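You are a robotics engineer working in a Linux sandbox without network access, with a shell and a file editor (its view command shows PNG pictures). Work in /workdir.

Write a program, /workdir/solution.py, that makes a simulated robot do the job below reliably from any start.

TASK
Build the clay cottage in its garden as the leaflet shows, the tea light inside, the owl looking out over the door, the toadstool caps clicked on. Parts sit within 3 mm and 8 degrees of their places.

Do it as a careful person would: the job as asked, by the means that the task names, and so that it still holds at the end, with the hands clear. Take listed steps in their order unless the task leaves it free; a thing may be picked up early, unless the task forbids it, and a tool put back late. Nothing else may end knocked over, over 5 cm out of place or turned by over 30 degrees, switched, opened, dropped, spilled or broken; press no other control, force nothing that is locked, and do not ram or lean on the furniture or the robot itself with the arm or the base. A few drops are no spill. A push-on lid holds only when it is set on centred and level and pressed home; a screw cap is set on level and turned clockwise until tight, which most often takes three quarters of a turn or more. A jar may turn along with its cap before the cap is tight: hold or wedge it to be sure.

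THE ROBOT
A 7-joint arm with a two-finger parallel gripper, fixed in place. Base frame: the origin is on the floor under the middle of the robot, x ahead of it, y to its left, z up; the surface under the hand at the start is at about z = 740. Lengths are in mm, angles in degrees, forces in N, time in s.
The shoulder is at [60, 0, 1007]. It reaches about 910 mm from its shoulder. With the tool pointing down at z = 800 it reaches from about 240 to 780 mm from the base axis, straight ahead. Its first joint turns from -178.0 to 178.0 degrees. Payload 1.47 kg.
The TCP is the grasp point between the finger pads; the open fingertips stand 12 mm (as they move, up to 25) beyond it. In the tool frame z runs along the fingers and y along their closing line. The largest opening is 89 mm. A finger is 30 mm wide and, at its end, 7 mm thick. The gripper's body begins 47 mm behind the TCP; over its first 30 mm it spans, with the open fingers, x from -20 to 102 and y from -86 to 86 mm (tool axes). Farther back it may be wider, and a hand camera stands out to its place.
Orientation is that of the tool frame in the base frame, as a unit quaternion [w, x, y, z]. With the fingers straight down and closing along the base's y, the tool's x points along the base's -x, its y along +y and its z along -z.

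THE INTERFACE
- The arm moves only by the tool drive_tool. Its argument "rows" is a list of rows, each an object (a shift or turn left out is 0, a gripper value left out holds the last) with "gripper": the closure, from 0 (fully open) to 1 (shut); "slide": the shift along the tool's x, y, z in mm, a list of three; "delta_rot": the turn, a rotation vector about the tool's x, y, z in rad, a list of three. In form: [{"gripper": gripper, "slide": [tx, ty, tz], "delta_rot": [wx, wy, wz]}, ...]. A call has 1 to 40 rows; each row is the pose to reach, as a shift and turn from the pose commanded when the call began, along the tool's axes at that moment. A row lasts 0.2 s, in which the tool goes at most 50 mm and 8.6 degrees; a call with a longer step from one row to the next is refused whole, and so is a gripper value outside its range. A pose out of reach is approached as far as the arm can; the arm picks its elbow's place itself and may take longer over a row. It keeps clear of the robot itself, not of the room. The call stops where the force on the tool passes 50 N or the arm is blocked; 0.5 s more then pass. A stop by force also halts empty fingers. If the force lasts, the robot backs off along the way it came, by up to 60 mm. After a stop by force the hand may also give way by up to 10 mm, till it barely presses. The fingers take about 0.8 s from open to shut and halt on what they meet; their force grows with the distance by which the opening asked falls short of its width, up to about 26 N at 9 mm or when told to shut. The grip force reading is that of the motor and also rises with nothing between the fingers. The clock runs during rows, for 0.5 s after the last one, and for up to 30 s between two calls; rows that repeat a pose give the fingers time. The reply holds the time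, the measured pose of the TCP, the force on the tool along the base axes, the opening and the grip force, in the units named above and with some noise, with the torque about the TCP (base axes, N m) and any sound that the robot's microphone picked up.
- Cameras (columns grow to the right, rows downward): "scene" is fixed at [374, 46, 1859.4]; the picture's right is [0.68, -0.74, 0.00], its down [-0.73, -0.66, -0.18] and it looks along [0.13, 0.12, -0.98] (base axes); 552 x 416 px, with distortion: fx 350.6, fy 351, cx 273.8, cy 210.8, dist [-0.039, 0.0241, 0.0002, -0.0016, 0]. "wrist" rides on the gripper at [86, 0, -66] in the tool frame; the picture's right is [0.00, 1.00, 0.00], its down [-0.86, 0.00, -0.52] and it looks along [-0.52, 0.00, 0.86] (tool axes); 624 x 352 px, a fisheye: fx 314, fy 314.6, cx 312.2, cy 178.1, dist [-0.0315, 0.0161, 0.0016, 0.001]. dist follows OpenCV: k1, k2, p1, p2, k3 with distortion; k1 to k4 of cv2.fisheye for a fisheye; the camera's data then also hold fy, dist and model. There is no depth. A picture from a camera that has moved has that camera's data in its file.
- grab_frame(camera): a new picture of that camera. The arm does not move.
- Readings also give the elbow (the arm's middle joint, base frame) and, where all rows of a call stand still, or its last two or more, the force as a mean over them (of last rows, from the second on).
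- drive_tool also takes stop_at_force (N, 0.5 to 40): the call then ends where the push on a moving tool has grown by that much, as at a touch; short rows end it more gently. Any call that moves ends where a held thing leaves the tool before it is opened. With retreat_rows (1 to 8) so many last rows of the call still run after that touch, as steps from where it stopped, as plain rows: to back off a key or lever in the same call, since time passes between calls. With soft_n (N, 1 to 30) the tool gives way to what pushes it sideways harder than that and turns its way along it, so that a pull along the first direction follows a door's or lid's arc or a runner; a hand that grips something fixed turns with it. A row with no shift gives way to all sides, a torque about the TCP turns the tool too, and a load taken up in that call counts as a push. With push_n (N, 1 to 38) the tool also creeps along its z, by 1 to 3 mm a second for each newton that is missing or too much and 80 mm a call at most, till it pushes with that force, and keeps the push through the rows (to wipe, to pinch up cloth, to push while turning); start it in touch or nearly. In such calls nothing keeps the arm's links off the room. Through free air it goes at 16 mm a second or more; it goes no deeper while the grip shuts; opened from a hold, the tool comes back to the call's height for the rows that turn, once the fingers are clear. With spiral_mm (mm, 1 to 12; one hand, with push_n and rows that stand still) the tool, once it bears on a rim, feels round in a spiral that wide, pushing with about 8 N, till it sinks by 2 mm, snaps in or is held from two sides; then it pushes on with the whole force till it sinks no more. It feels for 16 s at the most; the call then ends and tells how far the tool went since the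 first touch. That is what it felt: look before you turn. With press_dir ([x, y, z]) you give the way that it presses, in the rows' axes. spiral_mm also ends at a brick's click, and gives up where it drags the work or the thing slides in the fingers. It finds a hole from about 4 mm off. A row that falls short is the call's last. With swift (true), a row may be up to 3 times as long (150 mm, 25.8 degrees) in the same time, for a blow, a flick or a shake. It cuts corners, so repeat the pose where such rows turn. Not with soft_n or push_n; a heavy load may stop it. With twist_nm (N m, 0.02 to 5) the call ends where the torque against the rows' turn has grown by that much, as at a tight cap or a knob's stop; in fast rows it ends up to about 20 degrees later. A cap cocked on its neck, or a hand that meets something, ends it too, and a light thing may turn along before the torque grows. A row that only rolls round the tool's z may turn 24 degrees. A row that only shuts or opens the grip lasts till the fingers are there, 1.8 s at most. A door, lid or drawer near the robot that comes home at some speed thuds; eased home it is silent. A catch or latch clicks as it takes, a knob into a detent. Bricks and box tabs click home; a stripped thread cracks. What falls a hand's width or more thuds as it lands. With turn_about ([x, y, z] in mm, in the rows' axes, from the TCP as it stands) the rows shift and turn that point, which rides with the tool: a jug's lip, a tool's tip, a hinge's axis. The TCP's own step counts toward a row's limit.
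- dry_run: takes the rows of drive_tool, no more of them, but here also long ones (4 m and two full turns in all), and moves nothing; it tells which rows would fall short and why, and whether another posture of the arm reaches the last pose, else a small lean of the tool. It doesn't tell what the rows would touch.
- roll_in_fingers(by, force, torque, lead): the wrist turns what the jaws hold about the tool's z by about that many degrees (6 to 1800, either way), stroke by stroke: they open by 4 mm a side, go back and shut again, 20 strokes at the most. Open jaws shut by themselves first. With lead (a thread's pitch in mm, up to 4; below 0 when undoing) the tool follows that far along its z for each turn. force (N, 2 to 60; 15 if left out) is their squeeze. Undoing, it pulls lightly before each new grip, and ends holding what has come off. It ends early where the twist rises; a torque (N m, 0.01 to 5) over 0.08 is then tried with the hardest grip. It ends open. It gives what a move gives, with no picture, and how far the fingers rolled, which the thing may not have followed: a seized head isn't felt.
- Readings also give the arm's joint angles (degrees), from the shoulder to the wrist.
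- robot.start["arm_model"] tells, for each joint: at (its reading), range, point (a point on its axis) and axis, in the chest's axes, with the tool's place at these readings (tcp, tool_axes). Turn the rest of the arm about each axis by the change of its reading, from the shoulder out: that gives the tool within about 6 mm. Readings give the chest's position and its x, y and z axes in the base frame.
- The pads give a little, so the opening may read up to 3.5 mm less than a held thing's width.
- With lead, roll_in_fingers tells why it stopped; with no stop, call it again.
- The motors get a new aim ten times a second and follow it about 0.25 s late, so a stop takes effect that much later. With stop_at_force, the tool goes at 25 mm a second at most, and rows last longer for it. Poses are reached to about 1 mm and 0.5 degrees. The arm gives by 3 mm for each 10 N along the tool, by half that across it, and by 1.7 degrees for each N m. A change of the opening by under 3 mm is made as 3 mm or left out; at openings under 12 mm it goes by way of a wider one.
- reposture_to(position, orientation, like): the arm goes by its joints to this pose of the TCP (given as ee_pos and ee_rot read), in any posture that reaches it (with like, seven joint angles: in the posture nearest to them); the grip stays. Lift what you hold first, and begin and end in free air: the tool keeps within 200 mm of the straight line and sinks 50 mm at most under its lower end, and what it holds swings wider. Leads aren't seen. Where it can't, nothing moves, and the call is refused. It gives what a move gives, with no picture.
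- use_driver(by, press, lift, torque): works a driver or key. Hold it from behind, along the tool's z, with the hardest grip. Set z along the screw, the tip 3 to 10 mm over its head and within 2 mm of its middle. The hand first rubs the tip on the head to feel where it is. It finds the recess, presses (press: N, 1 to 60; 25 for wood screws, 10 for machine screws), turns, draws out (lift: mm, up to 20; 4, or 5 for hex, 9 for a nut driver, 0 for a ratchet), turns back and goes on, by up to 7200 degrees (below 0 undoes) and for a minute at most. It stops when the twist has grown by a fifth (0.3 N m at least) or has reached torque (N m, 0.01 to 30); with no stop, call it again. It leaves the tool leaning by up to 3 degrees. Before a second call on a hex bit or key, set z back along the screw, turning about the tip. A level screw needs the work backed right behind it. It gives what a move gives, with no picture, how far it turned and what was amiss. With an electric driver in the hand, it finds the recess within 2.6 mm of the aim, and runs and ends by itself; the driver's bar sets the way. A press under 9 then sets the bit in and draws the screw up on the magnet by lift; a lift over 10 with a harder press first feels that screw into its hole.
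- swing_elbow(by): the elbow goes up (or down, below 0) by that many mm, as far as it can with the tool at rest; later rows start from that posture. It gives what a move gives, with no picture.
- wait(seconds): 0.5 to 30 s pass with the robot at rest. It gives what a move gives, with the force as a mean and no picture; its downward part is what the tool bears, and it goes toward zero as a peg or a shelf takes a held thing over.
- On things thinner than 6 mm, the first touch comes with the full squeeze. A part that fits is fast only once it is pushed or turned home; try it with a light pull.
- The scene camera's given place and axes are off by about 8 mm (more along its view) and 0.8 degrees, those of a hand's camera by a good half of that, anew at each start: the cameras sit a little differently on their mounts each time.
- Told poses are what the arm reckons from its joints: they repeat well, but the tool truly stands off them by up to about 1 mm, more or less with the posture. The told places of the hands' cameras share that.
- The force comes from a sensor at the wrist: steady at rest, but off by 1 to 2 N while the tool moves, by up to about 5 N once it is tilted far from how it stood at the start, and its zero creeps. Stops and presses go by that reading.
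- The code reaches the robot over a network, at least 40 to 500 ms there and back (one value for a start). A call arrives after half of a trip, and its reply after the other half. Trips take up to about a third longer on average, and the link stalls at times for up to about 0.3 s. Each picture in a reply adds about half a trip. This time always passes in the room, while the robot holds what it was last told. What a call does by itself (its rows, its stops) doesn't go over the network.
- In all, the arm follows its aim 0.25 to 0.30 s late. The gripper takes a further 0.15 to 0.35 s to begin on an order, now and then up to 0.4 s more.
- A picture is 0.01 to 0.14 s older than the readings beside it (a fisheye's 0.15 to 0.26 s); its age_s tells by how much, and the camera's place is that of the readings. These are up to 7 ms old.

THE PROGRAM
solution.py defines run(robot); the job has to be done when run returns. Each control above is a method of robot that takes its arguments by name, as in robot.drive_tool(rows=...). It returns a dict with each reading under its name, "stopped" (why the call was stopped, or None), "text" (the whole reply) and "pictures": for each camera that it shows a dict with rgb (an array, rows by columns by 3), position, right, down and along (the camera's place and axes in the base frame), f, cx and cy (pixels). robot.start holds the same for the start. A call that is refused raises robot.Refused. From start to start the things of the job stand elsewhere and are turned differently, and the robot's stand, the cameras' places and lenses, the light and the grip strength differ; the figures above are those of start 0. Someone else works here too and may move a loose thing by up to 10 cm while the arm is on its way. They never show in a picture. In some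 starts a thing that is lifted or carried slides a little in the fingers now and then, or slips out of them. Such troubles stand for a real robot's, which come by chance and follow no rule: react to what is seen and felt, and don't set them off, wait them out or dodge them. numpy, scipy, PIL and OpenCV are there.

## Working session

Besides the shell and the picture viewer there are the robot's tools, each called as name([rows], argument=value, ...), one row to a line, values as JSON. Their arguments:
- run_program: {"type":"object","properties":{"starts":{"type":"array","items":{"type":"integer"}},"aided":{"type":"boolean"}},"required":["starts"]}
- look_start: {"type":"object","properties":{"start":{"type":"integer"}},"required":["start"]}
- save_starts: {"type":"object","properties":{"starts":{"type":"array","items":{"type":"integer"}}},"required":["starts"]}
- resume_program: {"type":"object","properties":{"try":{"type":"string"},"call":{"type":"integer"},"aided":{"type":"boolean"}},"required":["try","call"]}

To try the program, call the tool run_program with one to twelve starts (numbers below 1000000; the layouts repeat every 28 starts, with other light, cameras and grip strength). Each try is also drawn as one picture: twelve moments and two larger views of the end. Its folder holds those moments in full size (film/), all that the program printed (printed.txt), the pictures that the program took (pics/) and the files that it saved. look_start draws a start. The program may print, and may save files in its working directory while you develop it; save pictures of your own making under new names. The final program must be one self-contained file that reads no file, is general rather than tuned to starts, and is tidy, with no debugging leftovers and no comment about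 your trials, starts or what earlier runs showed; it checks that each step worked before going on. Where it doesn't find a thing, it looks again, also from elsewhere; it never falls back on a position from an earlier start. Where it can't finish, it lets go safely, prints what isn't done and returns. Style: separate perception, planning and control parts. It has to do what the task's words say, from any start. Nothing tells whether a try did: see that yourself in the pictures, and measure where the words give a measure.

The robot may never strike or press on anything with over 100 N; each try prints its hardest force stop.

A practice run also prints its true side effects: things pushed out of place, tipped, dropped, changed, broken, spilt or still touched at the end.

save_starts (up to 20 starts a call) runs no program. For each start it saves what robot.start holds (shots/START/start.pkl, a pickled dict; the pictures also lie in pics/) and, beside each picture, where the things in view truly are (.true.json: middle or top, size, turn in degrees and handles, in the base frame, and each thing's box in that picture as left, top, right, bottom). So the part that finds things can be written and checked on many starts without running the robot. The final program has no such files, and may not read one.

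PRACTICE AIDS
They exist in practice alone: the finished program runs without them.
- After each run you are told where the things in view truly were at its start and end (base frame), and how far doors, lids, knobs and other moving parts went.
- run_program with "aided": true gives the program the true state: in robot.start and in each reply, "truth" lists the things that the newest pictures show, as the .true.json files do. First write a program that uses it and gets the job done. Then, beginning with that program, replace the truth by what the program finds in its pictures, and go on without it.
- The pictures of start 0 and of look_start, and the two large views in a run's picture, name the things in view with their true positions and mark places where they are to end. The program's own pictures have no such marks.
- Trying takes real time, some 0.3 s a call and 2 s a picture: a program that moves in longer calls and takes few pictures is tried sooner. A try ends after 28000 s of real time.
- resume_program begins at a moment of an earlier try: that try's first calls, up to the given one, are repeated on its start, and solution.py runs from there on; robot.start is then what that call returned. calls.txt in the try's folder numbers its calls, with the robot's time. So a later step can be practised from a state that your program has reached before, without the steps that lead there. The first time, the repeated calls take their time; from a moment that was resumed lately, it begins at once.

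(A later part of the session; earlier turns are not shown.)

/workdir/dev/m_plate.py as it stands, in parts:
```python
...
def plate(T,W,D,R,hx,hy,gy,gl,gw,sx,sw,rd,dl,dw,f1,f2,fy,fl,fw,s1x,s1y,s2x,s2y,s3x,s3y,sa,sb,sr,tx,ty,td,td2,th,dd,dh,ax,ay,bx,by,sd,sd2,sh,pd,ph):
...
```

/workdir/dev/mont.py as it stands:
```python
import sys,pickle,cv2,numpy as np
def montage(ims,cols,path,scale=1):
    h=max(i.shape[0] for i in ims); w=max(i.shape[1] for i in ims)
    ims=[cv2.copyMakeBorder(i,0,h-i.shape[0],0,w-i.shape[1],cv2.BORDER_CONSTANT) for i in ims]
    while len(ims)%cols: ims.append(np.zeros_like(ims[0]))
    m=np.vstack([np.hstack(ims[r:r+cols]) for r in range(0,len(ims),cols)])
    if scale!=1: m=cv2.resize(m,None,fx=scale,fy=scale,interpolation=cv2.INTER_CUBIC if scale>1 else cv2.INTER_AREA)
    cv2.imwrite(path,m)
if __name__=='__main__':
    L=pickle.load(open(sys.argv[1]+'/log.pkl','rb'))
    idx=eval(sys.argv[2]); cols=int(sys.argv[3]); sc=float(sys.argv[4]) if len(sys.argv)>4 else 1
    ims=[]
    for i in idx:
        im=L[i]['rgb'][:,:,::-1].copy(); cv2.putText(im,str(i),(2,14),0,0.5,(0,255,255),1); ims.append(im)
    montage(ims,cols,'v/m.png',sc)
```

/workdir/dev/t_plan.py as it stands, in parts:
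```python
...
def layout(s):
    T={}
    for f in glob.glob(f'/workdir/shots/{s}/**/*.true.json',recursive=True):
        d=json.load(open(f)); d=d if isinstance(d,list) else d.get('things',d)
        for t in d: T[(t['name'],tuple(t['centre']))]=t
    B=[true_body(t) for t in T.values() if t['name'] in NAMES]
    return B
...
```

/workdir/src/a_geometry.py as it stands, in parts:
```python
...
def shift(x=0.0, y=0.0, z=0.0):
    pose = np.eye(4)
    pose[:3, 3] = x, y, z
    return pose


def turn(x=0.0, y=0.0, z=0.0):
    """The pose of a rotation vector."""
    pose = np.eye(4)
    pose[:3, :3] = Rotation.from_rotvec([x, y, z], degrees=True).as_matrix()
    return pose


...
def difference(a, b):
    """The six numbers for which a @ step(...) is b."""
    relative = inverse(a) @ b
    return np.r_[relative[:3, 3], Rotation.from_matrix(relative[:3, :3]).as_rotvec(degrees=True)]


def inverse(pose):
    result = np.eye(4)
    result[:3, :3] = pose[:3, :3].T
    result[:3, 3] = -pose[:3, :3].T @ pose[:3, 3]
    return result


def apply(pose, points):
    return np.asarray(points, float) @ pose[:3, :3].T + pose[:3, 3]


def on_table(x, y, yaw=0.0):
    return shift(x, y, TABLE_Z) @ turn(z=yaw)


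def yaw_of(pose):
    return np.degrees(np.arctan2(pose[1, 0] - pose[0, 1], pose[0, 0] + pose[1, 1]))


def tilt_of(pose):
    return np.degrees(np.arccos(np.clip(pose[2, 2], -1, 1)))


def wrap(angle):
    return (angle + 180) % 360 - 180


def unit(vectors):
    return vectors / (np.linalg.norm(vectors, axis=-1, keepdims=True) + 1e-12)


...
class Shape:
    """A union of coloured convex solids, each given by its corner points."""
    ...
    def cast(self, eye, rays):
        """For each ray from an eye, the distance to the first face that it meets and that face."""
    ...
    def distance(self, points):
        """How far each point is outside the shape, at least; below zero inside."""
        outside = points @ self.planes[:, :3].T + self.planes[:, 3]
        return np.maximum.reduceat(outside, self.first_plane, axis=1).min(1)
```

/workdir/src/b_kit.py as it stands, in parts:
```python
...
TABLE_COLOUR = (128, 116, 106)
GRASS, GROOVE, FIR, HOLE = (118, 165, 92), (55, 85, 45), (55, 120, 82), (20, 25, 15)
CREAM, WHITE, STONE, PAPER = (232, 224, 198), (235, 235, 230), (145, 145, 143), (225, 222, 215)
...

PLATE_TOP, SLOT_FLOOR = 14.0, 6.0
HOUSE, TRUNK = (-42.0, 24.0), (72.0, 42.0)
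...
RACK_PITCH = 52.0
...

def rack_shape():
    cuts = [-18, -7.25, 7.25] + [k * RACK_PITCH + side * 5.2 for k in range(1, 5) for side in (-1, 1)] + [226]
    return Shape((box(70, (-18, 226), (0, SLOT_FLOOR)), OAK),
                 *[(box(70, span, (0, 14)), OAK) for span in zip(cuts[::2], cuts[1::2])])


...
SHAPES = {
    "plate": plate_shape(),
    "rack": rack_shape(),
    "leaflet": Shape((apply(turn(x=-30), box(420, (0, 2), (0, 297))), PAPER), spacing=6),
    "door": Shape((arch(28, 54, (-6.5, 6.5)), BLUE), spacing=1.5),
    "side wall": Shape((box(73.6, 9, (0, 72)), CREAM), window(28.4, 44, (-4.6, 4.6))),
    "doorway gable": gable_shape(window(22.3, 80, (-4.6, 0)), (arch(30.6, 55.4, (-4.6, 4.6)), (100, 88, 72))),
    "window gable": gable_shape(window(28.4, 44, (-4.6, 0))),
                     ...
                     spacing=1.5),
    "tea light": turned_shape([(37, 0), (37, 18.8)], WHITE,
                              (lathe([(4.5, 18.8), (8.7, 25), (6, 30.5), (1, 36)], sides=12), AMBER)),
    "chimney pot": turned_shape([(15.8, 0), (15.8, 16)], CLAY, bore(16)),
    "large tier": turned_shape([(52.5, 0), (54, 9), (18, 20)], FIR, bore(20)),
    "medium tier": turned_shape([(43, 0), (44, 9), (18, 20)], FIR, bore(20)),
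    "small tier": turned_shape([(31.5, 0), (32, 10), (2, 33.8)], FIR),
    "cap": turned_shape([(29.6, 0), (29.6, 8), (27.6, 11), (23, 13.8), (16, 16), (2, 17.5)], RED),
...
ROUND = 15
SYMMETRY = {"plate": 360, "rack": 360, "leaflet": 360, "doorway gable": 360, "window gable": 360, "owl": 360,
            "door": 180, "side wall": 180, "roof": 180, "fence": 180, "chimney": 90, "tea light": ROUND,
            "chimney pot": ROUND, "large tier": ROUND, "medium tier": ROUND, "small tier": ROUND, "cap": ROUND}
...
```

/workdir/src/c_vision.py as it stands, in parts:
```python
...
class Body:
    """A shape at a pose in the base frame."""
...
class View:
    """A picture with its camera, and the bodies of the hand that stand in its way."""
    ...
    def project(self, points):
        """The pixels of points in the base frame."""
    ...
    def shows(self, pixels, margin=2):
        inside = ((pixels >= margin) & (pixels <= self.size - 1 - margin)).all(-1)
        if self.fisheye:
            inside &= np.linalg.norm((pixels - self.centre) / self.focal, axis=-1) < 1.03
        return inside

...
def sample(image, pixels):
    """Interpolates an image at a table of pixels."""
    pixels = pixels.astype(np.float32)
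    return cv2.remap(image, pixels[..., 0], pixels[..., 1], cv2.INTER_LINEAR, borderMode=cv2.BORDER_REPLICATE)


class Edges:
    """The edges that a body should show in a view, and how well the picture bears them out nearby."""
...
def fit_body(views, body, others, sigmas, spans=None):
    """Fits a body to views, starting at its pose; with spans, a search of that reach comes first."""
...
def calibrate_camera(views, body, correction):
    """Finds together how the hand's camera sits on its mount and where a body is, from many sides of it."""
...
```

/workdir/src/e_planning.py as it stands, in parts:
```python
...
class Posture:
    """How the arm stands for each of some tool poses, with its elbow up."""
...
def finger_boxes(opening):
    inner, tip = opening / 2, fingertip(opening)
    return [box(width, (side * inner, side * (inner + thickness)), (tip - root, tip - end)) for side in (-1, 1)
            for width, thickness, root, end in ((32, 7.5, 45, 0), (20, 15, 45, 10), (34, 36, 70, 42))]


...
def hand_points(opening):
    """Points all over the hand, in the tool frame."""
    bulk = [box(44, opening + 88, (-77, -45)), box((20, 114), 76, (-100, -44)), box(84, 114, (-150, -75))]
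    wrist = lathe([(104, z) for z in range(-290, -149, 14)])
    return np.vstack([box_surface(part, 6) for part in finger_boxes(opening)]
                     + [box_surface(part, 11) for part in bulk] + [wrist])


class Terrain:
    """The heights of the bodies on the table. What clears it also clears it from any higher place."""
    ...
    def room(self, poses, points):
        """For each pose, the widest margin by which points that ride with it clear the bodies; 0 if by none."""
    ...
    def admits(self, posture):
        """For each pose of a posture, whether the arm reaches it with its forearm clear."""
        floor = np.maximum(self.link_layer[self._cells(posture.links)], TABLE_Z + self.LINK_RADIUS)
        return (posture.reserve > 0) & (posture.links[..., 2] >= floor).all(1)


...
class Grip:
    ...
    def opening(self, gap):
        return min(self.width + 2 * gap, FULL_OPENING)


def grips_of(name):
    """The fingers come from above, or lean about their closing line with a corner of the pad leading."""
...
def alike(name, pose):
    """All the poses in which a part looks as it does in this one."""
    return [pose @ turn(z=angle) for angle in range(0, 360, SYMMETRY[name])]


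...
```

```bash
cd /workdir && cat > dev/t2.py <<'E'
exec(open('/workdir/dev/t_plan.py').read().split("if __name__")[0])
for s in (8,22,4,5):
  B=layout(s); host={'plate':[b for b in B if b.name=='plate'][0]}
  def pol(P):
    d=P[:2,3]-SHOULDER[:2]; az=np.degrees(np.arctan2(d[1],d[0])); return 'r%.0f az%.0f yaw-az %.0f'%(np.linalg.norm(d),az,wrap(yaw_of(P)-az))
  print(s,'plate',pol(host['plate'].pose),[pol(host['plate'].pose@x) for x in STEPS[-2][2]],[(b.name,pol(b.pose)) for b in B if b.name in('fence','window gable')])
  if s in (4,5): continue
  A=[host['plate']]
  for name,h,seats in STEPS[:-2]:
    for x in seats: host[name]=Body(name,SHAPES[name],host[h].pose@x); A.append(host[name])
  T=Terrain(A)
  for g in grips_of('fence'):
    P=np.array([p@g.tool for x in STEPS[-2][2] for p in alike('fence',host['plate'].pose@x)])
    po=Posture(P)
    print(g.width,round(180-tilt_of(g.tool)),T.room(P,hand_points(g.opening(3.5))),po.reserve.round(),po.twist.round(),T.admits(po)*1)
E
python3 dev/t2.py
```

```text
8 plate r664 az50 yaw-az 64 ['r711 az43 yaw-az 71', 'r743 az49 yaw-az 65'] [('window gable', 'r668 az70 yaw-az -116'), ('fence', 'r758 az25 yaw-az -71'), ('fence', 'r465 az26 yaw-az -77')]
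5.8 48 [0 0 0 0] [  42.  -81.   30. -132.] [ 89. -65.  94. -61.] [1 0 1 0]
5.8 40 [0 0 0 6] [  41.  -65.   27. -113.] [ 93. -65.  98. -60.] [1 0 1 0]
5.8 32 [0 0 0 6] [ 38. -49.  21. -95.] [ 97. -65. 103. -60.] [1 0 1 0]
5.8 24 [0 0 0 1] [ 33. -34.  12. -77.] [100. -66. 106. -61.] [1 0 1 0]
5.8 16 [0 0 0 1] [ 27. -21.   3. -60.] [103. -67. 109. -61.] [1 0 1 0]
5.8 8 [0 0 0 0] [ 18.  -6. -11. -42.] [106. -69. 112. -63.] [1 0 0 0]
5.8 0 [0 0 0 0] [  7.   7. -25. -25.] [109. -71. 115. -65.] [1 1 0 0]
5.8 8 [0 0 0 0] [ -6.  18. -42. -11.] [111. -74. 117. -68.] [0 1 0 0]
5.8 16 [0 0 1 0] [-21.  27. -60.   3.] [113. -77. 119. -71.] [0 1 0 1]
5.8 24 [0 0 1 0] [-34.  33. -77.  12.] [114. -80. 119. -74.] [0 1 0 1]
5.8 32 [0 0 6 0] [-49.  38. -95.  21.] [115. -83. 120. -77.] [0 1 0 1]
5.8 40 [0 0 6 0] [ -65.   41. -113.   27.] [115. -87. 120. -82.] [0 1 0 1]
5.8 48 [ 0  0 12  0] [ -81.   42. -132.   30.] [115. -91. 119. -86.] [0 1 0 1]
57.2 48 [0 0 0 0] [-196.  151. -220.  114.] [  20. -141.   27. -132.] [0 1 0 0]
57.2 40 [12  0 12  0] [-164.  138. -190.  101.] [  19. -149.   26. -140.] [0 1 0 0]
57.2 32 [12  0 12  0] [-131.  120. -158.   83.] [  18. -153.   25. -145.] [0 0 0 0]
57.2 24 [12  0 12  0] [ -97.   98. -125.   61.] [  18. -156.   24. -149.] [0 0 0 1]
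57.2 16 [12  0 12  0] [-66.  73. -95.  38.] [  18. -159.   24. -152.] [0 1 0 1]
57.2 8 [12  0 12  0] [-29.  41. -59.   7.] [  18. -160.   24. -154.] [0 1 0 1]
57.2 0 [1 0 1 0] [  7.   7. -25. -25.] [  19. -161.   25. -155.] [1 1 0 0]
57.2 8 [0 0 0 0] [ 41. -29.   7. -59.] [  20. -162.   26. -156.] [1 0 1 0]
57.2 16 [0 0 0 3] [ 73. -66.  38. -95.] [  21. -162.   28. -156.] [1 0 1 0]
57.2 24 [0 0 0 6] [  98.  -97.   61. -125.] [  24. -162.   31. -156.] [0 0 1 0]
57.2 32 [ 0  0  0 12] [ 120. -131.   83. -158.] [  27. -162.   35. -155.] [0 0 0 0]
57.2 40 [ 0  0  0 12] [ 138. -164.  101. -190.] [  31. -161.   40. -154.] [1 0 0 0]
57.2 48 [ 0 12  0 12] [ 151. -196.  114. -220.] [  39. -160.   48. -153.] [1 0 0 0]
22 plate r616 az49 yaw-az 141 ['r708 az51 yaw-az 139', 'r646 az56 yaw-az 134'] [('window gable', 'r742 az67 yaw-az -102'), ('fence', 'r529 az11 yaw-az -60'), ('fence', 'r664 az17 yaw-az 20')]
5.8 48 [0 0 0 0] [-160.  126.  -88.  176.] [  42. -113.   45. -106.] [0 1 0 1]
5.8 40 [ 0  0  0 12] [-133.  114.  -62.  166.] [  40. -120.   44. -113.] [0 1 0 1]
5.8 32 [0 0 0 6] [-105.   99.  -35.  153.] [  39. -126.   43. -120.] [0 1 0 1]
5.8 24 [0 0 0 6] [-77.  81.  -9. 137.] [  39. -131.   43. -124.] [0 1 0 1]
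5.8 16 [0 0 0 3] [-50.  62.  16. 119.] [  39. -134.   43. -128.] [0 1 1 1]
5.8 8 [0 0 0 0] [-20.  36.  44.  96.] [  40. -137.   44. -131.] [0 1 1 1]
5.8 0 [0 0 0 0] [ 9.  9. 71. 71.] [  41. -139.   46. -134.] [1 1 1 1]
5.8 8 [0 0 0 0] [ 36. -20.  96.  44.] [  43. -140.   49. -136.] [1 0 1 1]
5.8 16 [0 0 3 0] [ 62. -50. 119.  16.] [  46. -141.   52. -137.] [1 0 1 1]
5.8 24 [0 0 3 0] [ 81. -77. 137.  -9.] [  49. -141.   56. -137.] [1 0 1 0]
5.8 32 [0 0 6 0] [  99. -105.  153.  -35.] [  54. -141.   60. -137.] [1 0 1 0]
5.8 40 [ 0  0 12  0] [ 114. -133.  166.  -62.] [  60. -140.   67. -136.] [1 0 1 0]
5.8 48 [ 0  0 12  0] [ 126. -160.  176.  -88.] [  67. -138.   74. -135.] [1 0 1 0]
57.2 48 [0 0 0 0] [-140.  106.  -90.  178.] [-48. 105. -43. 108.] [0 0 0 1]
57.2 40 [12  0 12  0] [-116.   97.  -64.  169.] [-47. 112. -42. 115.] [0 0 0 1]
57.2 32 [12  0 12  0] [-91.  85. -37. 155.] [-46. 117. -41. 122.] [0 0 0 1]
57.2 24 [12  0 12  0] [-66.  70. -10. 139.] [-46. 122. -41. 127.] [0 1 0 1]
57.2 16 [12  0 12  0] [-42.  54.  15. 121.] [-46. 126. -41. 130.] [0 1 1 1]
57.2 8 [12  0 12  0] [-16.  32.  44.  97.] [-47. 129. -42. 134.] [0 1 1 1]
57.2 0 [0 0 3 0] [ 9.  9. 72. 72.] [-49. 131. -44. 136.] [1 1 1 1]
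57.2 8 [0 0 0 0] [ 32. -16.  97.  44.] [-51. 133. -46. 138.] [1 0 1 1]
57.2 16 [0 0 0 3] [ 54. -42. 121.  15.] [-54. 134. -50. 139.] [1 0 1 1]
57.2 24 [0 0 0 6] [ 70. -66. 139. -10.] [-58. 134. -53. 139.] [1 0 1 0]
57.2 32 [ 0  0  0 12] [ 85. -91. 155. -37.] [-63. 134. -58. 139.] [0 0 1 0]
57.2 40 [ 0  0  0 12] [  97. -116.  169.  -64.] [-68. 133. -65. 138.] [0 0 1 0]
57.2 48 [ 0  6  0 12] [ 106. -140.  178.  -90.] [-75. 132. -72. 137.] [0 0 1 0]
4 plate r625 az32 yaw-az 16 ['r597 az23 yaw-az 25', 'r676 az26 yaw-az 22'] [('window gable', 'r593 az49 yaw-az -94'), ('fence', 'r467 az22 yaw-az -15'), ('fence', 'r834 az11 yaw-az 129')]
5 plate r525 az42 yaw-az -84 ['r448 az48 yaw-az -90', 'r456 az37 yaw-az -79'] [('window gable', 'r688 az59 yaw-az -101'), ('fence', 'r599 az19 yaw-az -82'), ('fence', 'r859 az13 yaw-az -176')]
```

```bash
cd /workdir && cat > dev/t3.py <<'E'
exec(open('/workdir/dev/t_plan.py').read().split("if __name__")[0])
def tone(rgb):
    l=np.log(rgb+8); return np.stack([l.mean(-1),l[...,0]-l[...,1],l[...,2]-l[...,1]],-1)
def ring(v,P):
    g=np.mgrid[-190:191:8,-160:161:8].reshape(2,-1).T; out=(abs(g[:,0])>140)|(abs(g[:,1])>107); ins=(abs(g[:,0])<100)&(abs(g[:,1])<70)
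    r=[]
    for m,z in((out,0),(ins,14)):
        px=v.project(apply(P,np.c_[g[m],np.full(m.sum(),z)])); ok=v.shows(px)
        r.append(np.median(tone(sample(v.rgb,px[ok][None])[0]),0) if ok.sum()>100 else np.full(3,np.nan))
    return r
R=[]
for s in range(28):
    d=pickle.load(open(f'shots/{s}/start.pkl','rb')); v=View(d['pictures']['wrist']); P=[b for b in layout(s) if b.name=='plate'][0].pose
    a,b=ring(v,P); R.append(np.r_[a,b-a])
R=np.array(R); print(np.nanpercentile(R,[0,10,50,90,100],axis=0))
for s in (5,7,12,20):
    L=pickle.load(open(f'runs/006_start{s}/log.pkl','rb')); P=[b for b in layout(s) if b.name=='plate'][0].pose
    print(s,[ring(View(p),P)[0] for p in L[1:7]])
E
python3 dev/t3.py
python3 - <<'E'
import cv2,glob,sys
sys.path.insert(0,'/workdir/dev')
from mont import montage
ims=[]
for s in range(28):
    f=sorted(glob.glob(f'/workdir/shots/{s}/pics/*scene.png'))[0]; im=cv2.imread(f); im=cv2.resize(im,(400,300),interpolation=cv2.INTER_AREA); cv2.putText(im,str(s),(2,16),0,0.6,(0,255,255),2); ims.append(im)
montage(ims[:16],4,'/workdir/v/m.png'); montage(ims[16:],4,'/workdir/v/m2.png')
E
```

```text
[[ 4.6   0.07 -0.2  -0.25 -0.38 -0.45]
 [ 4.67  0.07 -0.16  0.06 -0.38 -0.44]
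 [ 4.75  0.1  -0.12  0.11 -0.36 -0.43]
 [ 4.87  0.13 -0.1   0.13 -0.34 -0.38]
 [ 4.95  0.25 -0.09  0.2  -0.33 -0.36]]
5 [array([ 4.71,  0.25, -0.2 ], dtype=float32), array([ 4.73,  0.24, -0.19], dtype=float32), array([ 4.76,  0.24, -0.19], dtype=float32), array([ 4.76,  0.25, -0.2 ], dtype=float32), array([ 4.78,  0.26, -0.21], dtype=float32), array([nan, nan, nan])]
7 [array([ 4.61,  0.1 , -0.12], dtype=float32), array([ 4.71,  0.1 , -0.11], dtype=float32), array([ 4.71,  0.1 , -0.11], dtype=float32), array([ 4.7 ,  0.1 , -0.12], dtype=float32), array([ 4.67,  0.11, -0.13], dtype=float32), array([nan, nan, nan])]
12 [array([ 4.61,  0.12, -0.15], dtype=float32), array([ 4.56,  0.11, -0.14], dtype=float32), array([ 4.55,  0.12, -0.15], dtype=float32), array([ 4.55,  0.12, -0.16], dtype=float32), array([nan, nan, nan]), array([nan, nan, nan])]
20 [array([nan, nan, nan]), array([ 4.83,  0.1 , -0.11], dtype=float32), array([ 4.83,  0.1 , -0.1 ], dtype=float32), array([ 4.76,  0.1 , -0.09], dtype=float32), array([ 4.88,  0.1 , -0.1 ], dtype=float32), array([ 4.83,  0.11, -0.11], dtype=float32)]
```

View /workdir/v/m.png

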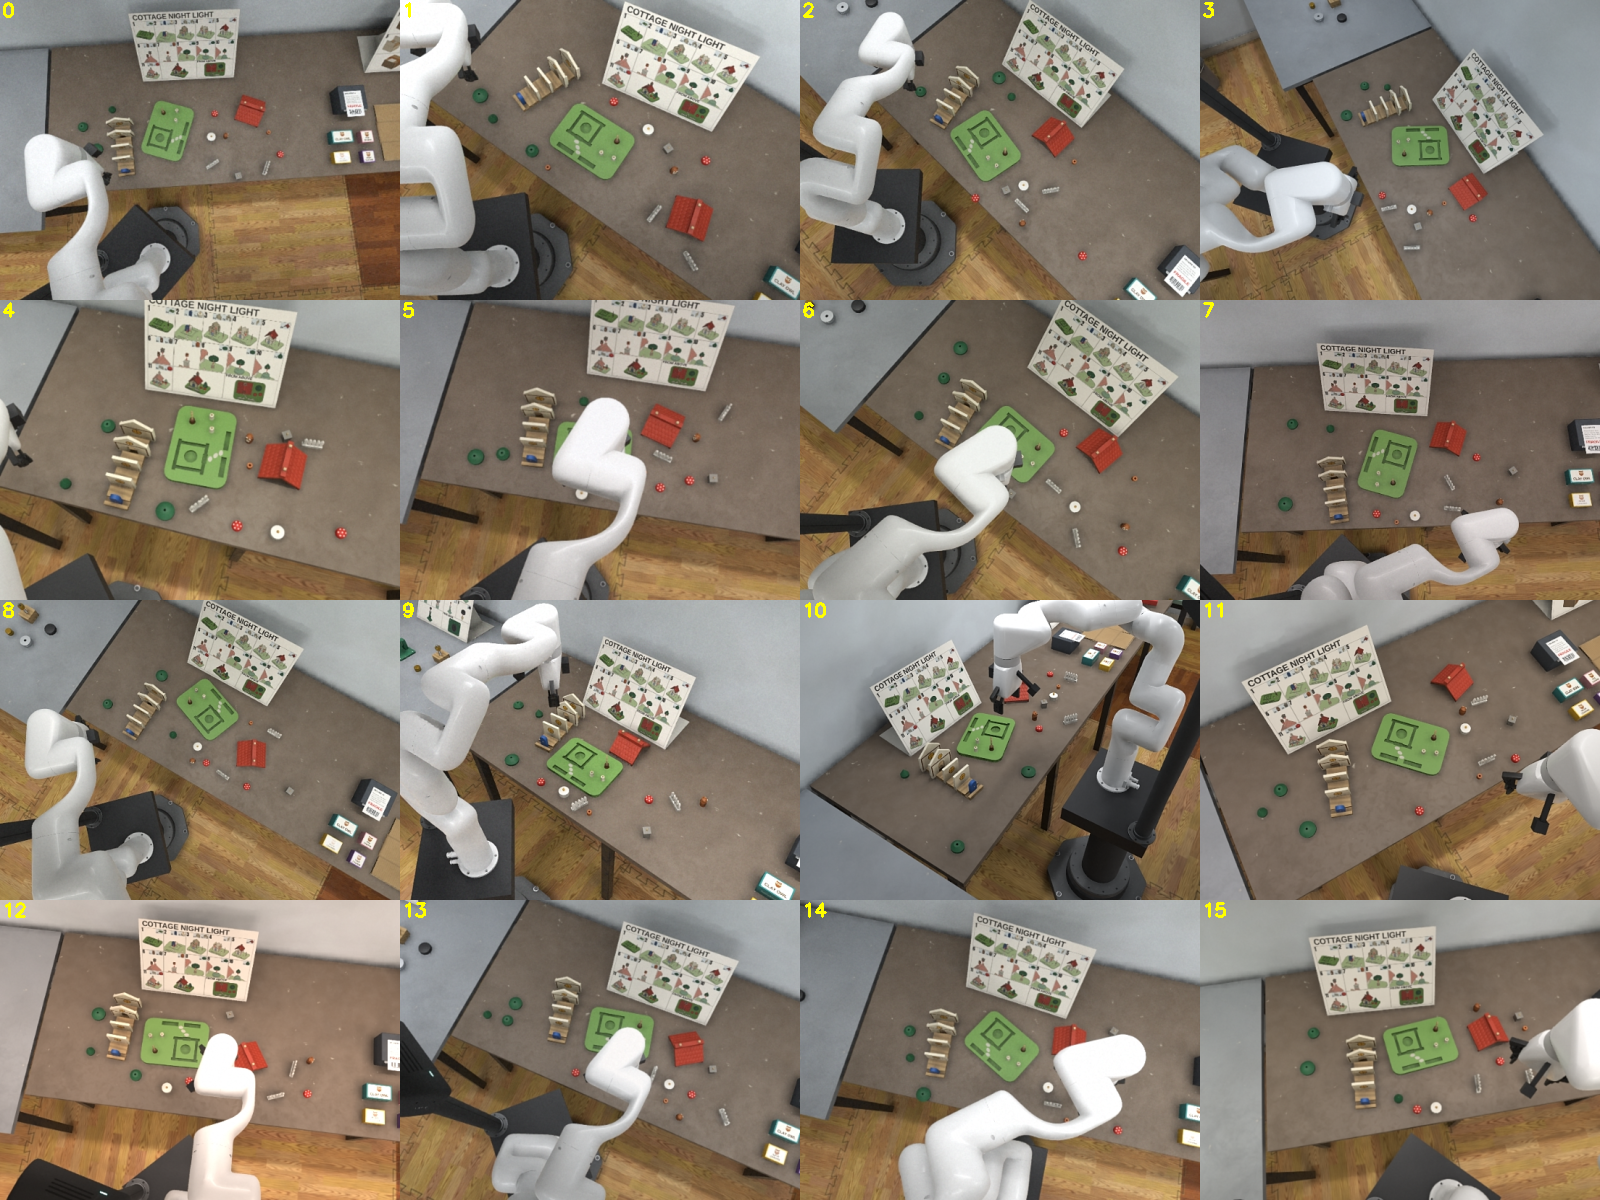

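```bash
cd /workdir && python3 - <<'E'
p='/workdir/src/b_kit.py'; s=open(p).read()
a=s.index("GRASS, GROOVE"); b=s.index("PLATE_TOP, SLOT")
s=s[:a]+'''GRASS, GROOVE, FIR, HOLE = (130, 173, 101), (60, 88, 46), (56, 104, 74), (20, 25, 15)
CREAM, WHITE, STONE, PAPER = (236, 228, 204), (228, 228, 224), (160, 158, 155), (225, 220, 210)
DOWEL, OAK, BEAM, AMBER = (200, 175, 130), (175, 142, 100), (85, 58, 38), (225, 175, 60)
TILE, RED, CLAY, FEATHER, BLUE = (185, 76, 63), (205, 70, 62), (200, 130, 92), (172, 110, 72), (62, 100, 175)

'''+s[b:]
open(p,'w').write(s)
E
cat > src/d_search.py <<'E'

# ======================================================================================
# Perception: finding things by their colours and outlines.
# ======================================================================================

TONE_AXES = np.array([[1 / 3, 1, 0], [1 / 3, -1, -1], [1 / 3, 0, 1]], np.float32)
ON_TABLE = (20, 20, 0.3, 0.1, 0.1, 20)


def tone_of(rgb):
    """Brightness and two colour ratios, as logarithms."""
    return np.log(np.asarray(rgb, np.float32) + 8) @ TONE_AXES


def likeness(deviation, darker, brighter, hue):
    light = deviation[..., 0] / np.where(deviation[..., 0] < 0, darker, brighter)
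    return np.exp(-0.5 * (light ** 2 + (deviation[..., 1:] ** 2).sum(-1) / hue ** 2))


def table_tone(views, plate):
    """The tone of the table around the plate."""
    around = np.mgrid[-190:191:8, -160:161:8, 0:1].reshape(3, -1).T
    around = apply(plate.pose, around[plate.shape.distance(around) > 15])
    tones = []
    for view in views:
        pixels = view.project(around)
        tones.append(tone_of(sample(view.rgb, pixels[None])[0])[view.shows(pixels)])
    return np.median(np.vstack(tones), 0)


class ColourMap:
    """Which pixels of a view show bare table, and which show a colour of the kit."""

    def __init__(self, view, table):
        self.view = view
        tones = tone_of(cv2.GaussianBlur(view.rgb, (0, 0), 0.6)) - table
        weight = likeness(tones, 0.25, 0.2, 0.06)[..., None].astype(np.float32)
        spread = cv2.blur(cv2.blur(np.dstack([tones * weight, weight]), (41, 41)), (41, 41))
        self.tones = tones - spread[..., :3] / (spread[..., 3:] + 0.02)
        self.table = likeness(self.tones, 0.4, 0.11, 0.045)
        self.bare = self.table / (self.table + 0.05)
        self.shares = {}

    def share(self, colour):
        """For each pixel, the chance that it shows this colour."""
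        if colour not in self.shares:
            tone = tone_of(colour) - tone_of(TABLE_COLOUR)
            alike = likeness(self.tones - tone, 0.5, 0.3, 0.05 + 0.17 * np.hypot(*tone[1:]))
            self.shares[colour] = (alike / (alike + self.table + 0.05)).astype(np.float32)
        return self.shares[colour]

    def spots(self, body, others, most):
        """Poses for a body that bring it onto the patches of its main colour that the other bodies don't explain."""
        view = self.view
        colour, anchor, size = main_colour(body)
        sigma = np.clip(0.25 * size * view.focal[0] / (view.eye[2] - anchor[2]), 1.5, 25)
        share = cv2.GaussianBlur(self.share(colour), (0, 0), sigma)
        surround = cv2.GaussianBlur(self.bare, (0, 0), 2.5 * sigma + 3)
        rows, columns = np.nonzero((share == ndimage.maximum_filter(share, int(4 * sigma))) & (share > 0.2))
        if not len(rows):
            return []
        pixels = np.c_[columns, rows]
        rays = view.rays(pixels)
        points = view.eye + rays * (anchor[2] - view.eye[2]) / np.minimum(rays[:, 2:], -0.1)
        owner = view.cast(rays, others)[2]
        unexplained = [k < 0 or k < len(others) and main_colour(others[k])[0] != colour for k in owner]
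        merit = share[rows, columns] * (0.1 + surround[rows, columns]) * view.shows(pixels) * unexplained
        merit *= np.hypot(*(points - SHOULDER)[:, :2].T) < 1200
        return [shift(*points[k] - anchor) @ body.pose for k in np.argsort(-merit)[:most] if merit[k] > 0.03], anchor

    def match(self, body, others, slide=0):
        """How well a body's colours match, with none of them around it, after the best shift of up to slide pixels."""
        view = self.view
        corners = view.project(apply(body.pose, body.shape.corners))
        low, high = corners.min(0), corners.max(0)
        stride = max(1, int(np.sqrt(np.prod(high - low + 8)) / 32))
        first, last = (low - 5 * stride).astype(int), (high + 5 * stride).astype(int)
        grid = np.mgrid[first[0]:last[0] + 1:stride, first[1]:last[1] + 1:stride].transpose(1, 2, 0)
        pixels = grid.reshape(-1, 2)
        rays = view.rays(pixels)
        reach, face = body.shape.cast(apply(inverse(body.pose), view.eye), rays @ body.pose[:3, :3])
        depth = view.cast(rays, others)[0]
        covered, shown = np.isfinite(reach), view.shows(pixels, 0)
        gap = ndimage.distance_transform_edt(~covered.reshape(grid.shape[:2])).ravel()
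        inside, around = covered & (reach < depth) & shown, (gap > 1.2) & (gap < 4.5) & np.isinf(depth) & shown
        if inside.sum() < max(0.4 * covered.sum(), 8):
            return None, np.zeros(3)
        steps = np.arange(-3, 4) * slide / 3 if slide else [0]
        moves = np.array(list(itertools.product(steps, steps)))

        def total(image, chosen):
            return sample(image, pixels[chosen] + moves[:, None]).sum(1) if chosen.any() else 0

        colours = body.shape.colours[face]
        filled = sum(total(self.share(tuple(colour)), inside & (colours == colour).all(1))
                     for colour in np.unique(colours[inside], axis=0)) / inside.sum()
        count = around.sum() + 1
        score = (filled * (1 - total(self.share(main_colour(body)[0]), around) / count) ** 2
                 * (0.25 + 0.75 * (total(self.bare, around) + 1) / count))
        here, there = view.rays(view.project(body.middle) + [(0, 0), moves[score.argmax()]])
        return score.max(), (body.middle - view.eye)[2] * (there / there[2] - here / here[2])


def main_colour(body):
    """The colour that most of a body shows from above, the middle of that area, and its width."""
    colour, middle, width = top_view(body.name, tuple(body.pose[2, :3].round(1)))
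    return colour, apply(body.pose, middle), width


@functools.lru_cache
def top_view(name, up):
    shape = SHAPES[name]
    across = np.linalg.svd([up])[2][1:]
    steps = np.linspace(-shape.radius, shape.radius, 60)
    eye = shape.middle + 1e5 * np.array(up)
    rays = unit(shape.middle + np.array(list(itertools.product(steps, steps))) @ across - eye)
    reach, face = shape.cast(eye, rays)
    seen = np.isfinite(reach)
    colours, kind, counts = np.unique(shape.colours[face[seen]], axis=0, return_inverse=True, return_counts=True)
    points = (eye + rays[seen] * reach[seen, None])[kind.ravel() == counts.argmax()]
    return tuple(colours[counts.argmax()]), points.mean(0), np.sqrt(counts.max()) * (steps[1] - steps[0])


@dataclass
class Sighting:
    body: Body
    score: float


def search(name, maps, others, rests=(np.eye(4),), most=4):
    """The likeliest places of a thing that lies on the table in one of the resting poses, best first."""
    guesses = []
    for colour_map, rest in itertools.product(maps, rests):
        start = Body(name, SHAPES[name], shift(z=TABLE_Z) @ rest)
        turns = range(0, SYMMETRY[name] if tilt_of(rest) < 1 else 360, 15)
        for pose in colour_map.spots(start, others, most):
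            anchor = main_colour(start.at(pose))[1]
            slide = 3 + 0.12 * start.shape.radius * colour_map.view.focal[0] / np.linalg.norm(anchor - colour_map.view.eye)
            best = Sighting(None, 0.0)
            for angle in turns:
                body = start.at(shift(*anchor) @ turn(z=angle) @ shift(*-anchor) @ pose)
                score, move = colour_map.match(body, others, slide)
                if score and score > best.score:
                    best = Sighting(body.at(shift(*move) @ body.pose), score)
            if best.score > 0.12:
                guesses.append(best)
    sightings = []
    for guess in distinct(guesses)[:most + 2]:
        sightings.append(confirm(guess.body, maps, others))
    return distinct(sightings)


def distinct(sightings):
    """The sightings, best first, without those that lie on a better one."""
    kept = []
    for sighting in sorted(sightings, key=lambda sighting: -sighting.score):
        if all(np.linalg.norm(sighting.body.middle - other.body.middle) > 0.7 * other.body.shape.radius for other in kept):
            kept.append(sighting)
    return kept


def confirm(body, maps, others):
    """Fits a guess to the nearest views of it, and scores it by edges and by colours."""
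    seeing = [m for m in maps if m.match(body, others)[0] is not None]
    seeing = sorted(seeing, key=lambda m: np.linalg.norm(m.view.eye - body.middle))[:3]
    if not seeing:
        return Sighting(body, 0.0)
    symmetry = SYMMETRY[body.name]
    about = body.shape.middle * (1, 1, 0)
    turns = range(0, 360, 180 if body.shape.radius > 40 else 30) if symmetry == 360 else [0]
    fits = [fit_body([m.view for m in seeing], body.at(body.pose @ shift(*about) @ turn(z=angle) @ shift(*-about)),
                     others, ON_TABLE, (6, 6, 0, 0, 0, 0 if symmetry == ROUND else 10)) for angle in turns]
    fit = max(fits, key=lambda fit: fit.score)
    body = body.at(fit.pose)
    colours = np.mean([m.match(body, others, 1)[0] or 0.0 for m in seeing])
    return Sighting(body, np.sqrt(fit.score * colours))
E
python3 - <<'E'
p='/workdir/src/d_search.py'; s=open(p).read()
s=s.replace("if merit[k] > 0.03], anchor","if merit[k] > 0.03]")
open(p,'w').write(s)
p='/workdir/src/b_kit.py'; s=open(p).read()
s=s.replace('''def rack_shape():
    cuts = [-18, -7.25, 7.25] + [k * RACK_PITCH + side * 5.2 for k in range(1, 5) for side in (-1, 1)] + [226]
    return Shape((box(70, (-18, 226), (0, SLOT_FLOOR)), OAK),
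                 *[(box(70, span, (0, 14)), OAK) for span in zip(cuts[::2], cuts[1::2])])
''','''def rack_shape():
    cuts = [-18, -7.25, 7.25] + [k * RACK_PITCH + side * 5.2 for k in range(1, 5) for side in (-1, 1)] + [226]
    return Shape((box(70, (-18, 226), (0, SLOT_FLOOR)), OAK),
                 *[(box(70, span, (0, 14)), OAK) for span in zip(cuts[::2], cuts[1::2])])
''')
open(p,'w').write(s)
E
cat > dev/t_find.py <<'E'
exec(open('/workdir/dev/t_plan.py').read().split("if __name__")[0])
MOUNT=np.eye(4); MOUNT[:3,:3]=Rotation.from_matrix(np.array([[0,1,0],[-0.8551,0,-0.5185],[-0.5185,0,0.8551]]).T).as_matrix(); MOUNT[:3,3]=86.5,0,-66.2
FING=Shape(*[(b,(30,30,30)) for b in finger_boxes(88)])
for s in eval(sys.argv[1]):
    L=pickle.load(open(f'runs/006_start{s}/log.pkl','rb')); B=layout(s)
    V=[View(p) for p in L[1:7]]
    for v in V: v.hand=[Body('hand',FING,v.told@inverse(MOUNT))]
    t=time.time()
    M=[ColourMap(v,tone_of(TABLE_COLOUR)) for v in V]
    r=search('plate',M,[],most=2); plate=r[0].body
    def rep(name,r):
        out=[]
        for x in r[:4]:
            e=min([(np.linalg.norm(b.pose[:2,3]-x.body.pose[:2,3]),abs(wrap((yaw_of(b.pose)-yaw_of(x.body.pose))*360/SYMMETRY[name]))*SYMMETRY[name]/360) for b in B if b.name==name] or [(-1,0)])
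            out.append('%.2f[%.0f %.0f]'%(x.score,*e) if e[0]>=0 and e[0]<15 else '%.2f@%.0f,%.0f,%.0f'%(x.score,*x.body.pose[:2,3],yaw_of(x.body.pose)))
        print(s,name,'%.1fs'%(time.time()-t),*out)
    rep('plate',r)
    near=[m.view for m in M]
    corr,pose=calibrate_camera(V,plate,np.eye(4)); corr,pose=calibrate_camera(V,plate.at(pose),corr); plate=plate.at(pose); print(difference(np.eye(4),corr))
    M=[ColourMap(v,table_tone(V,plate)) for v in V]
    known=[plate]
    for name in ['leaflet','rack','roof','large tier','medium tier','small tier','tea light','fence','cap','owl','chimney pot','chimney']:
        t=time.time(); r=search(name,M,known); rep(name,r)
        known+=[x.body for x in r[:2 if name in('fence','cap') else 1]]
        if name=='rack': known+=[b for b in B if b.name in('door','side wall','doorway gable','window gable')]
    ims=[]
    for v in V:
        im=v.rgb[:,:,::-1].astype(np.uint8).copy()
        for b in known:
            for p in Edges(v,b,[o for o in known if o is not b],3,most=3000).pixels: cv2.circle(im,tuple((p*16).astype(int)),8,(0,255,255),-1,cv2.LINE_AA,4)
        ims.append(im)
    montage(ims[1:5],2,f'v/f{s}.png')
E
python3 dev/t_find.py "[5,7,12,20]"
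```

```text
5 plate 2.2s 0.43[7 0]
[ 2.65  0.8  -0.88 -0.25  0.44 -0.26]
5 leaflet 2.1s 0.14@41,659,30 0.11@576,183,1 0.10@751,285,-127 0.08@397,487,24
5 rack 2.3s 0.50@272,437,-41
5 roof 1.0s 0.85[0 0]
5 large tier 0.7s 0.89[1 6] 0.39@205,521,-0 0.38@486,404,0 0.35@469,418,-0
5 medium tier 0.6s 0.85[1 7] 0.41@478,410,-0 0.37@535,520,-4 0.34@444,405,0
5 small tier 0.5s 0.78[1 5] 0.42@431,262,0 0.39@411,279,-0 0.37@435,448,-0
5 tea light 0.5s 0.73[0 2] 0.31@711,48,3 0.26@889,198,2 0.23@1029,-347,4
5 fence 1.4s 0.71[1 0] 0.68[1 1] 0.24@1004,-336,139 0.19@699,44,25
5 cap 0.2s 0.78@556,124,1 0.76@648,87,0
5 owl 6.4s 0.67[1 1] 0.36@544,197,159 0.25@413,552,-55 0.13@-356,634,-153
5 chimney pot 0.3s 0.81[0 0] 0.32@283,408,0 0.30@412,553,-0 0.20@-555,687,-0
5 chimney 0.8s 0.63[1 0] 0.34@901,200,20 0.29@883,195,72 0.26@638,179,28
7 plate 2.3s 0.69[4 0]
[ 2.74  1.08 -3.68 -0.24 -0.33 -0.27]
7 leaflet 2.1s 0.32@565,503,-51 0.13@28,627,41 0.10@736,-55,147 0.09@416,55,170
7 rack 2.4s 0.53@199,262,-38 0.14@-154,489,-131 0.11@450,-152,-126
7 roof 0.9s 0.88[1 0]
7 large tier 0.7s 0.90[1 0] 0.42@336,678,1 0.35@510,371,-1 0.34@416,175,1
7 medium tier 0.6s 0.89[1 6] 0.40@509,372,1 0.40@489,361,0 0.37@434,334,-0
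7 small tier 0.5s 0.83[0 1] 0.38@510,380,2 0.36@484,367,-3 0.36@433,341,-4
7 tea light 0.5s 0.77[1 2] 0.32@782,-100,2 0.24@572,44,-5 0.22@532,-28,-0
7 fence 1.5s 0.72[1 0] 0.69[1 0] 0.29@954,-459,43 0.22@788,-98,77
7 cap 0.3s 0.80@305,171,-2 0.77@735,38,0
7 owl 6.7s 0.74[1 1] 0.32@347,421,63 0.27@336,90,-176 0.18@-407,598,-153
7 chimney pot 0.3s 0.73[1 6] 0.39@353,420,0 0.37@216,330,-1 0.29@300,348,-0
7 chimney 0.8s 0.62[1 1] 0.32@409,55,13 0.31@585,64,73 0.26@474,605,-3
12 plate 1.7s 0.85[3 0]
[ 1.19 -0.35  0.29 -0.06  0.04 -0.12]
12 leaflet 1.9s 0.22@573,748,100 0.12@575,151,-136 0.11@927,-27,14 0.10@-63,409,-69
12 rack 2.4s 0.50@124,622,-48 0.05@579,-94,145
12 roof 1.1s 0.88[1 0]
12 large tier 0.6s 0.87[3 2] 0.43@129,512,5 0.26@38,693,-3 0.22@775,-67,-1
12 medium tier 0.6s 0.89[2 6] 0.42@363,598,-1 0.40@433,532,-0 0.39@49,703,-1
12 small tier 0.5s 0.83[3 3] 0.51@346,607,0 0.39@434,524,-0 0.39@411,544,0
12 tea light 0.5s 0.75[1 2] 0.28@609,156,-2 0.28@627,178,-0 0.26@563,487,-3
12 fence 1.5s 0.70[1 0] 0.63[2 0] 0.21@894,-161,133 0.18@560,500,69
12 cap 0.3s 0.81@280,371,1 0.78@598,64,-0 0.20@550,707,-1 0.15@616,614,-1
12 owl 7.4s 0.76[2 2] 0.44@428,197,-147 0.27@276,722,-115 0.23@148,600,-11
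12 chimney pot 0.3s 0.82[1 5] 0.38@134,595,2 0.26@-622,731,0 0.18@31,428,0
12 chimney 0.8s 0.66[2 0] 0.35@630,176,34 0.30@513,125,57 0.30@208,402,44
20 plate 1.6s 0.53[12 1]
[-1.94 -4.59  5.65  0.48 -0.    0.19]
20 leaflet 2.0s 0.15@646,84,-109 0.10@196,557,-27 0.08@295,-295,174 0.08@488,487,24
20 rack 1.9s 0.57@397,183,-70
20 roof 0.8s 0.91[1 0]
20 large tier 0.8s 0.85[1 7] 0.43@487,-50,1 0.39@679,386,3 0.33@510,87,0
20 medium tier 0.6s 0.86[1 3] 0.44@551,-27,0 0.37@510,87,0 0.34@429,84,-0
20 small tier 0.5s 0.81[0 2] 0.44@550,-51,0 0.43@472,-42,0 0.43@548,-18,0
20 tea light 0.6s 0.72[1 3] 0.34@409,-135,-0 0.22@668,201,2 0.11@574,191,-2
20 fence 1.7s 0.70[1 0] 0.63[1 0] 0.25@667,197,33 0.22@404,-138,76
20 cap 0.3s 0.77@443,-529,-2 0.75@594,-457,2
20 owl 8.8s 0.66[0 3] 0.34@585,-274,30 0.24@539,210,165 0.21@516,257,-67
20 chimney pot 0.5s 0.80[1 6] 0.35@393,152,-0 0.32@377,204,-4 0.30@590,223,-0
20 chimney 0.9s 0.59[0 1] 0.32@412,-431,9 0.31@630,-284,74 0.22@611,-305,3
```

View /workdir/v/f7.png

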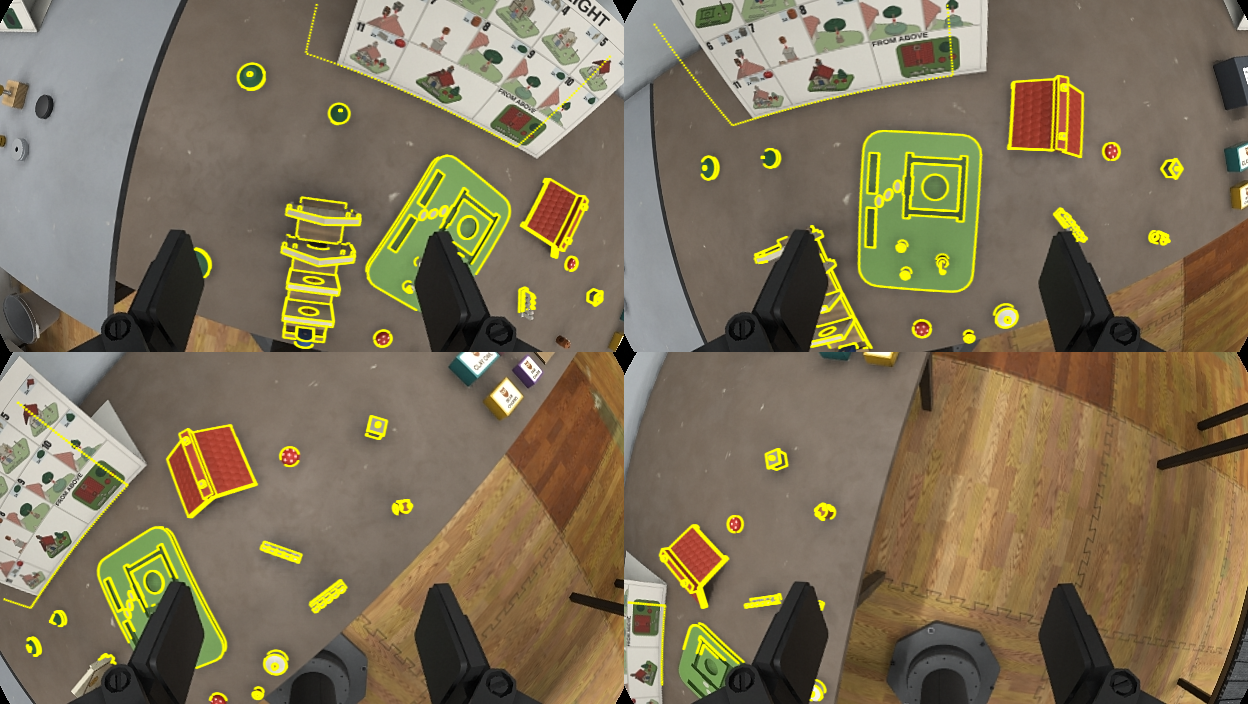

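```bash
cd /workdir && cat >> src/d_search.py <<'E'


def table_plan(maps, image_of, cells):
    """The mean, over the views that show them, of a map's values at points of the table."""
    total, count = np.zeros(cells.shape[:-1]), np.zeros(cells.shape[:-1])
    for colour_map in maps:
        pixels = colour_map.view.project(cells)
        shown = colour_map.view.shows(pixels)
        total += shown * sample(image_of(colour_map), pixels)
        count += shown
    return (total / np.maximum(count, 1)).astype(np.float32)


def search_leaflet(maps, others):
    """The leaflet's foot is a straight border of its own length between paper and bare table."""
    pitch = 8
    cells = np.mgrid[-500:1300:pitch, -1000:1200:pitch, TABLE_Z:TABLE_Z + 1].transpose(1, 2, 3, 0)[:, :, 0]
    paper, bare = table_plan(maps, lambda m: m.share(PAPER), cells), table_plan(maps, lambda m: m.bare, cells)
    window = np.mgrid[-34:35, -34:35, 0:1].transpose(1, 2, 3, 0)[:, :, 0] * pitch
    half = SHAPES["leaflet"].high[0]
    strips = [(paper, -half, half, 0, 60), (bare, -half, half, -24, 0),
              (bare, -half - 40, -half, -16, 24), (bare, half, half + 40, -16, 24)]
    best = Sighting(None, 0.0)
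    for yaw in range(0, 360, 4):
        x, y, _ = apply(turn(z=-yaw), window).transpose(2, 0, 1)
        score = 1.0
        for image, left, right, front, back in strips:
            kernel = ((x > left) & (x < right) & (y > front) & (y < back)).astype(np.float32)
            score = score * cv2.filter2D(image, -1, kernel / kernel.sum(), borderType=cv2.BORDER_CONSTANT)
        if score.max() > best.score:
            place = cells.reshape(-1, 3)[score.argmax()]
            best = Sighting(Body("leaflet", SHAPES["leaflet"], on_table(*place[:2], yaw)), float(score.max()))
    if best.body is None:
        return []
    fit = fit_body([m.view for m in maps], best.body, others, ON_TABLE, (20, 10, 0, 0, 0, 4))
    return [Sighting(best.body.at(fit.pose), np.sqrt(fit.score * np.sqrt(best.score)))]
E
python3 - <<'E'
p='/workdir/dev/t_find.py'; s=open(p).read()
s=s.replace("r=search(name,M,known);","r=search_leaflet(M,known) if name=='leaflet' else search(name,M,known);")
s=s.replace("'rack','roof','large tier','medium tier','small tier','tea light','fence','cap','owl','chimney pot','chimney'","")
s=s.replace("    ims=[]\n","    f=fit_body(V,known[1],[],(20,20,5,5,1,5)); print(difference(known[1].pose,f.pose),f.score)\n    ims=[]\n")
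open('/workdir/dev/t_find2.py','w').write(s)
E
python3 dev/t_find2.py "[5,7,12,20]"
```

```text
5 plate 2.0s 0.43[7 0]
[ 2.65  0.8  -0.88 -0.25  0.44 -0.26]
5 leaflet 0.9s 0.77@752,449,-45
[-1.32 -2.71  4.21  0.65 -0.12 -0.09] 0.9722222222222222
7 plate 2.5s 0.69[4 0]
[ 2.74  1.08 -3.68 -0.24 -0.33 -0.27]
7 leaflet 1.0s 0.57@564,504,-51
[-0.89 -0.96  2.08 -1.21  0.01 -0.01] 0.48
12 plate 1.7s 0.85[3 0]
[ 1.19 -0.35  0.29 -0.06  0.04 -0.12]
12 leaflet 1.0s 0.58@573,576,-45
[-1.7  -2.04  3.61  0.53  0.26  0.15] 0.5749128919860628
20 plate 1.7s 0.53[12 1]
[-1.94 -4.59  5.65  0.48 -0.    0.19]
20 leaflet 1.0s 0.46@674,95,-91
[-1.2  -1.01  3.93  0.64 -0.19 -0.02] 0.4222737819025522
```

View /workdir/v/f20.png

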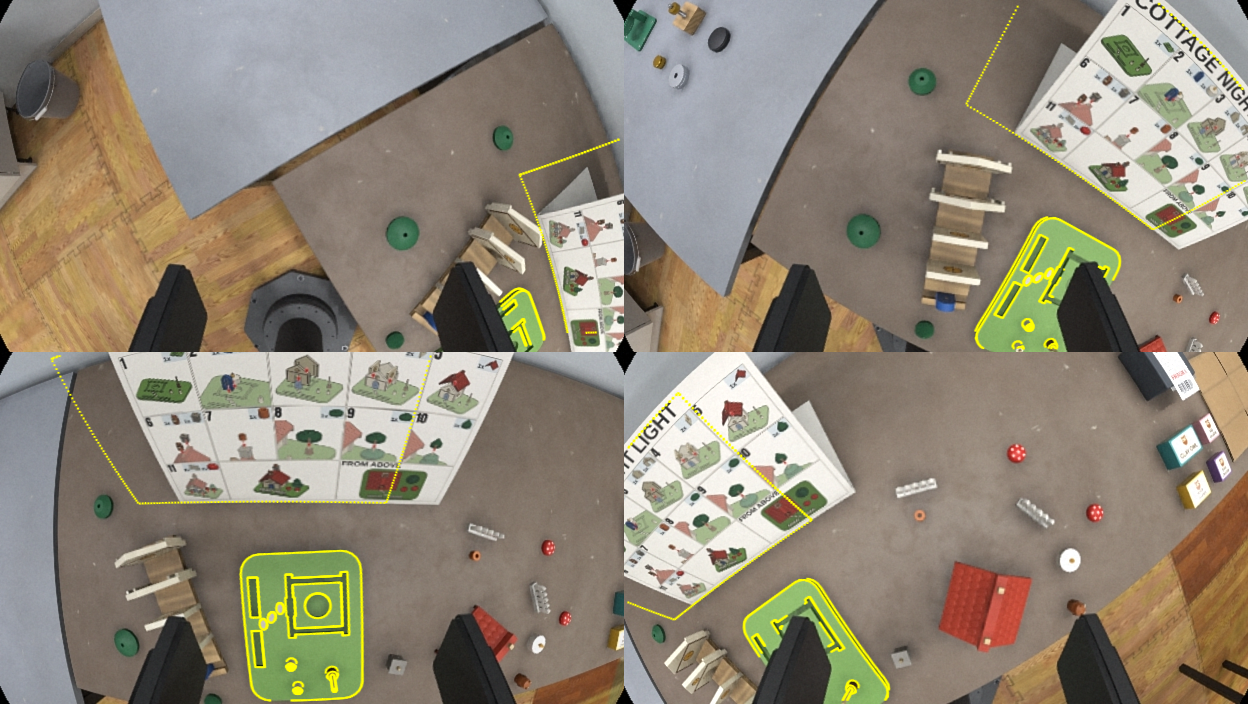

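```bash
cd /workdir && cat >> dev/t_find2.py <<'E'
    cells = np.mgrid[-500:1300:8, -1000:1200:8, TABLE_Z:TABLE_Z + 1].transpose(1, 2, 3, 0)[:, :, 0]
    a,b=table_plan(M, lambda m: m.share(PAPER), cells), table_plan(M, lambda m: m.bare, cells)
    cv2.imwrite('v/m.png',cv2.resize((np.dstack([a,b,a])*255).astype(np.uint8),None,fx=3,fy=3,interpolation=0))
    print(np.median(M[3].tones[20:120,200:400].reshape(-1,3),0),tone_of(PAPER)-tone_of(TABLE_COLOUR))
E
python3 dev/t_find2.py "[20]"
```

```text
20 plate 1.9s 0.53[12 1]
[-1.94 -4.59  5.65  0.48 -0.    0.19]
20 leaflet 1.0s 0.46@674,95,-91
[-1.2  -1.01  3.93  0.64 -0.19 -0.02] 0.4222737819025522
[ 0.34 -0.07  0.04] [ 0.6  -0.07  0.04]
```

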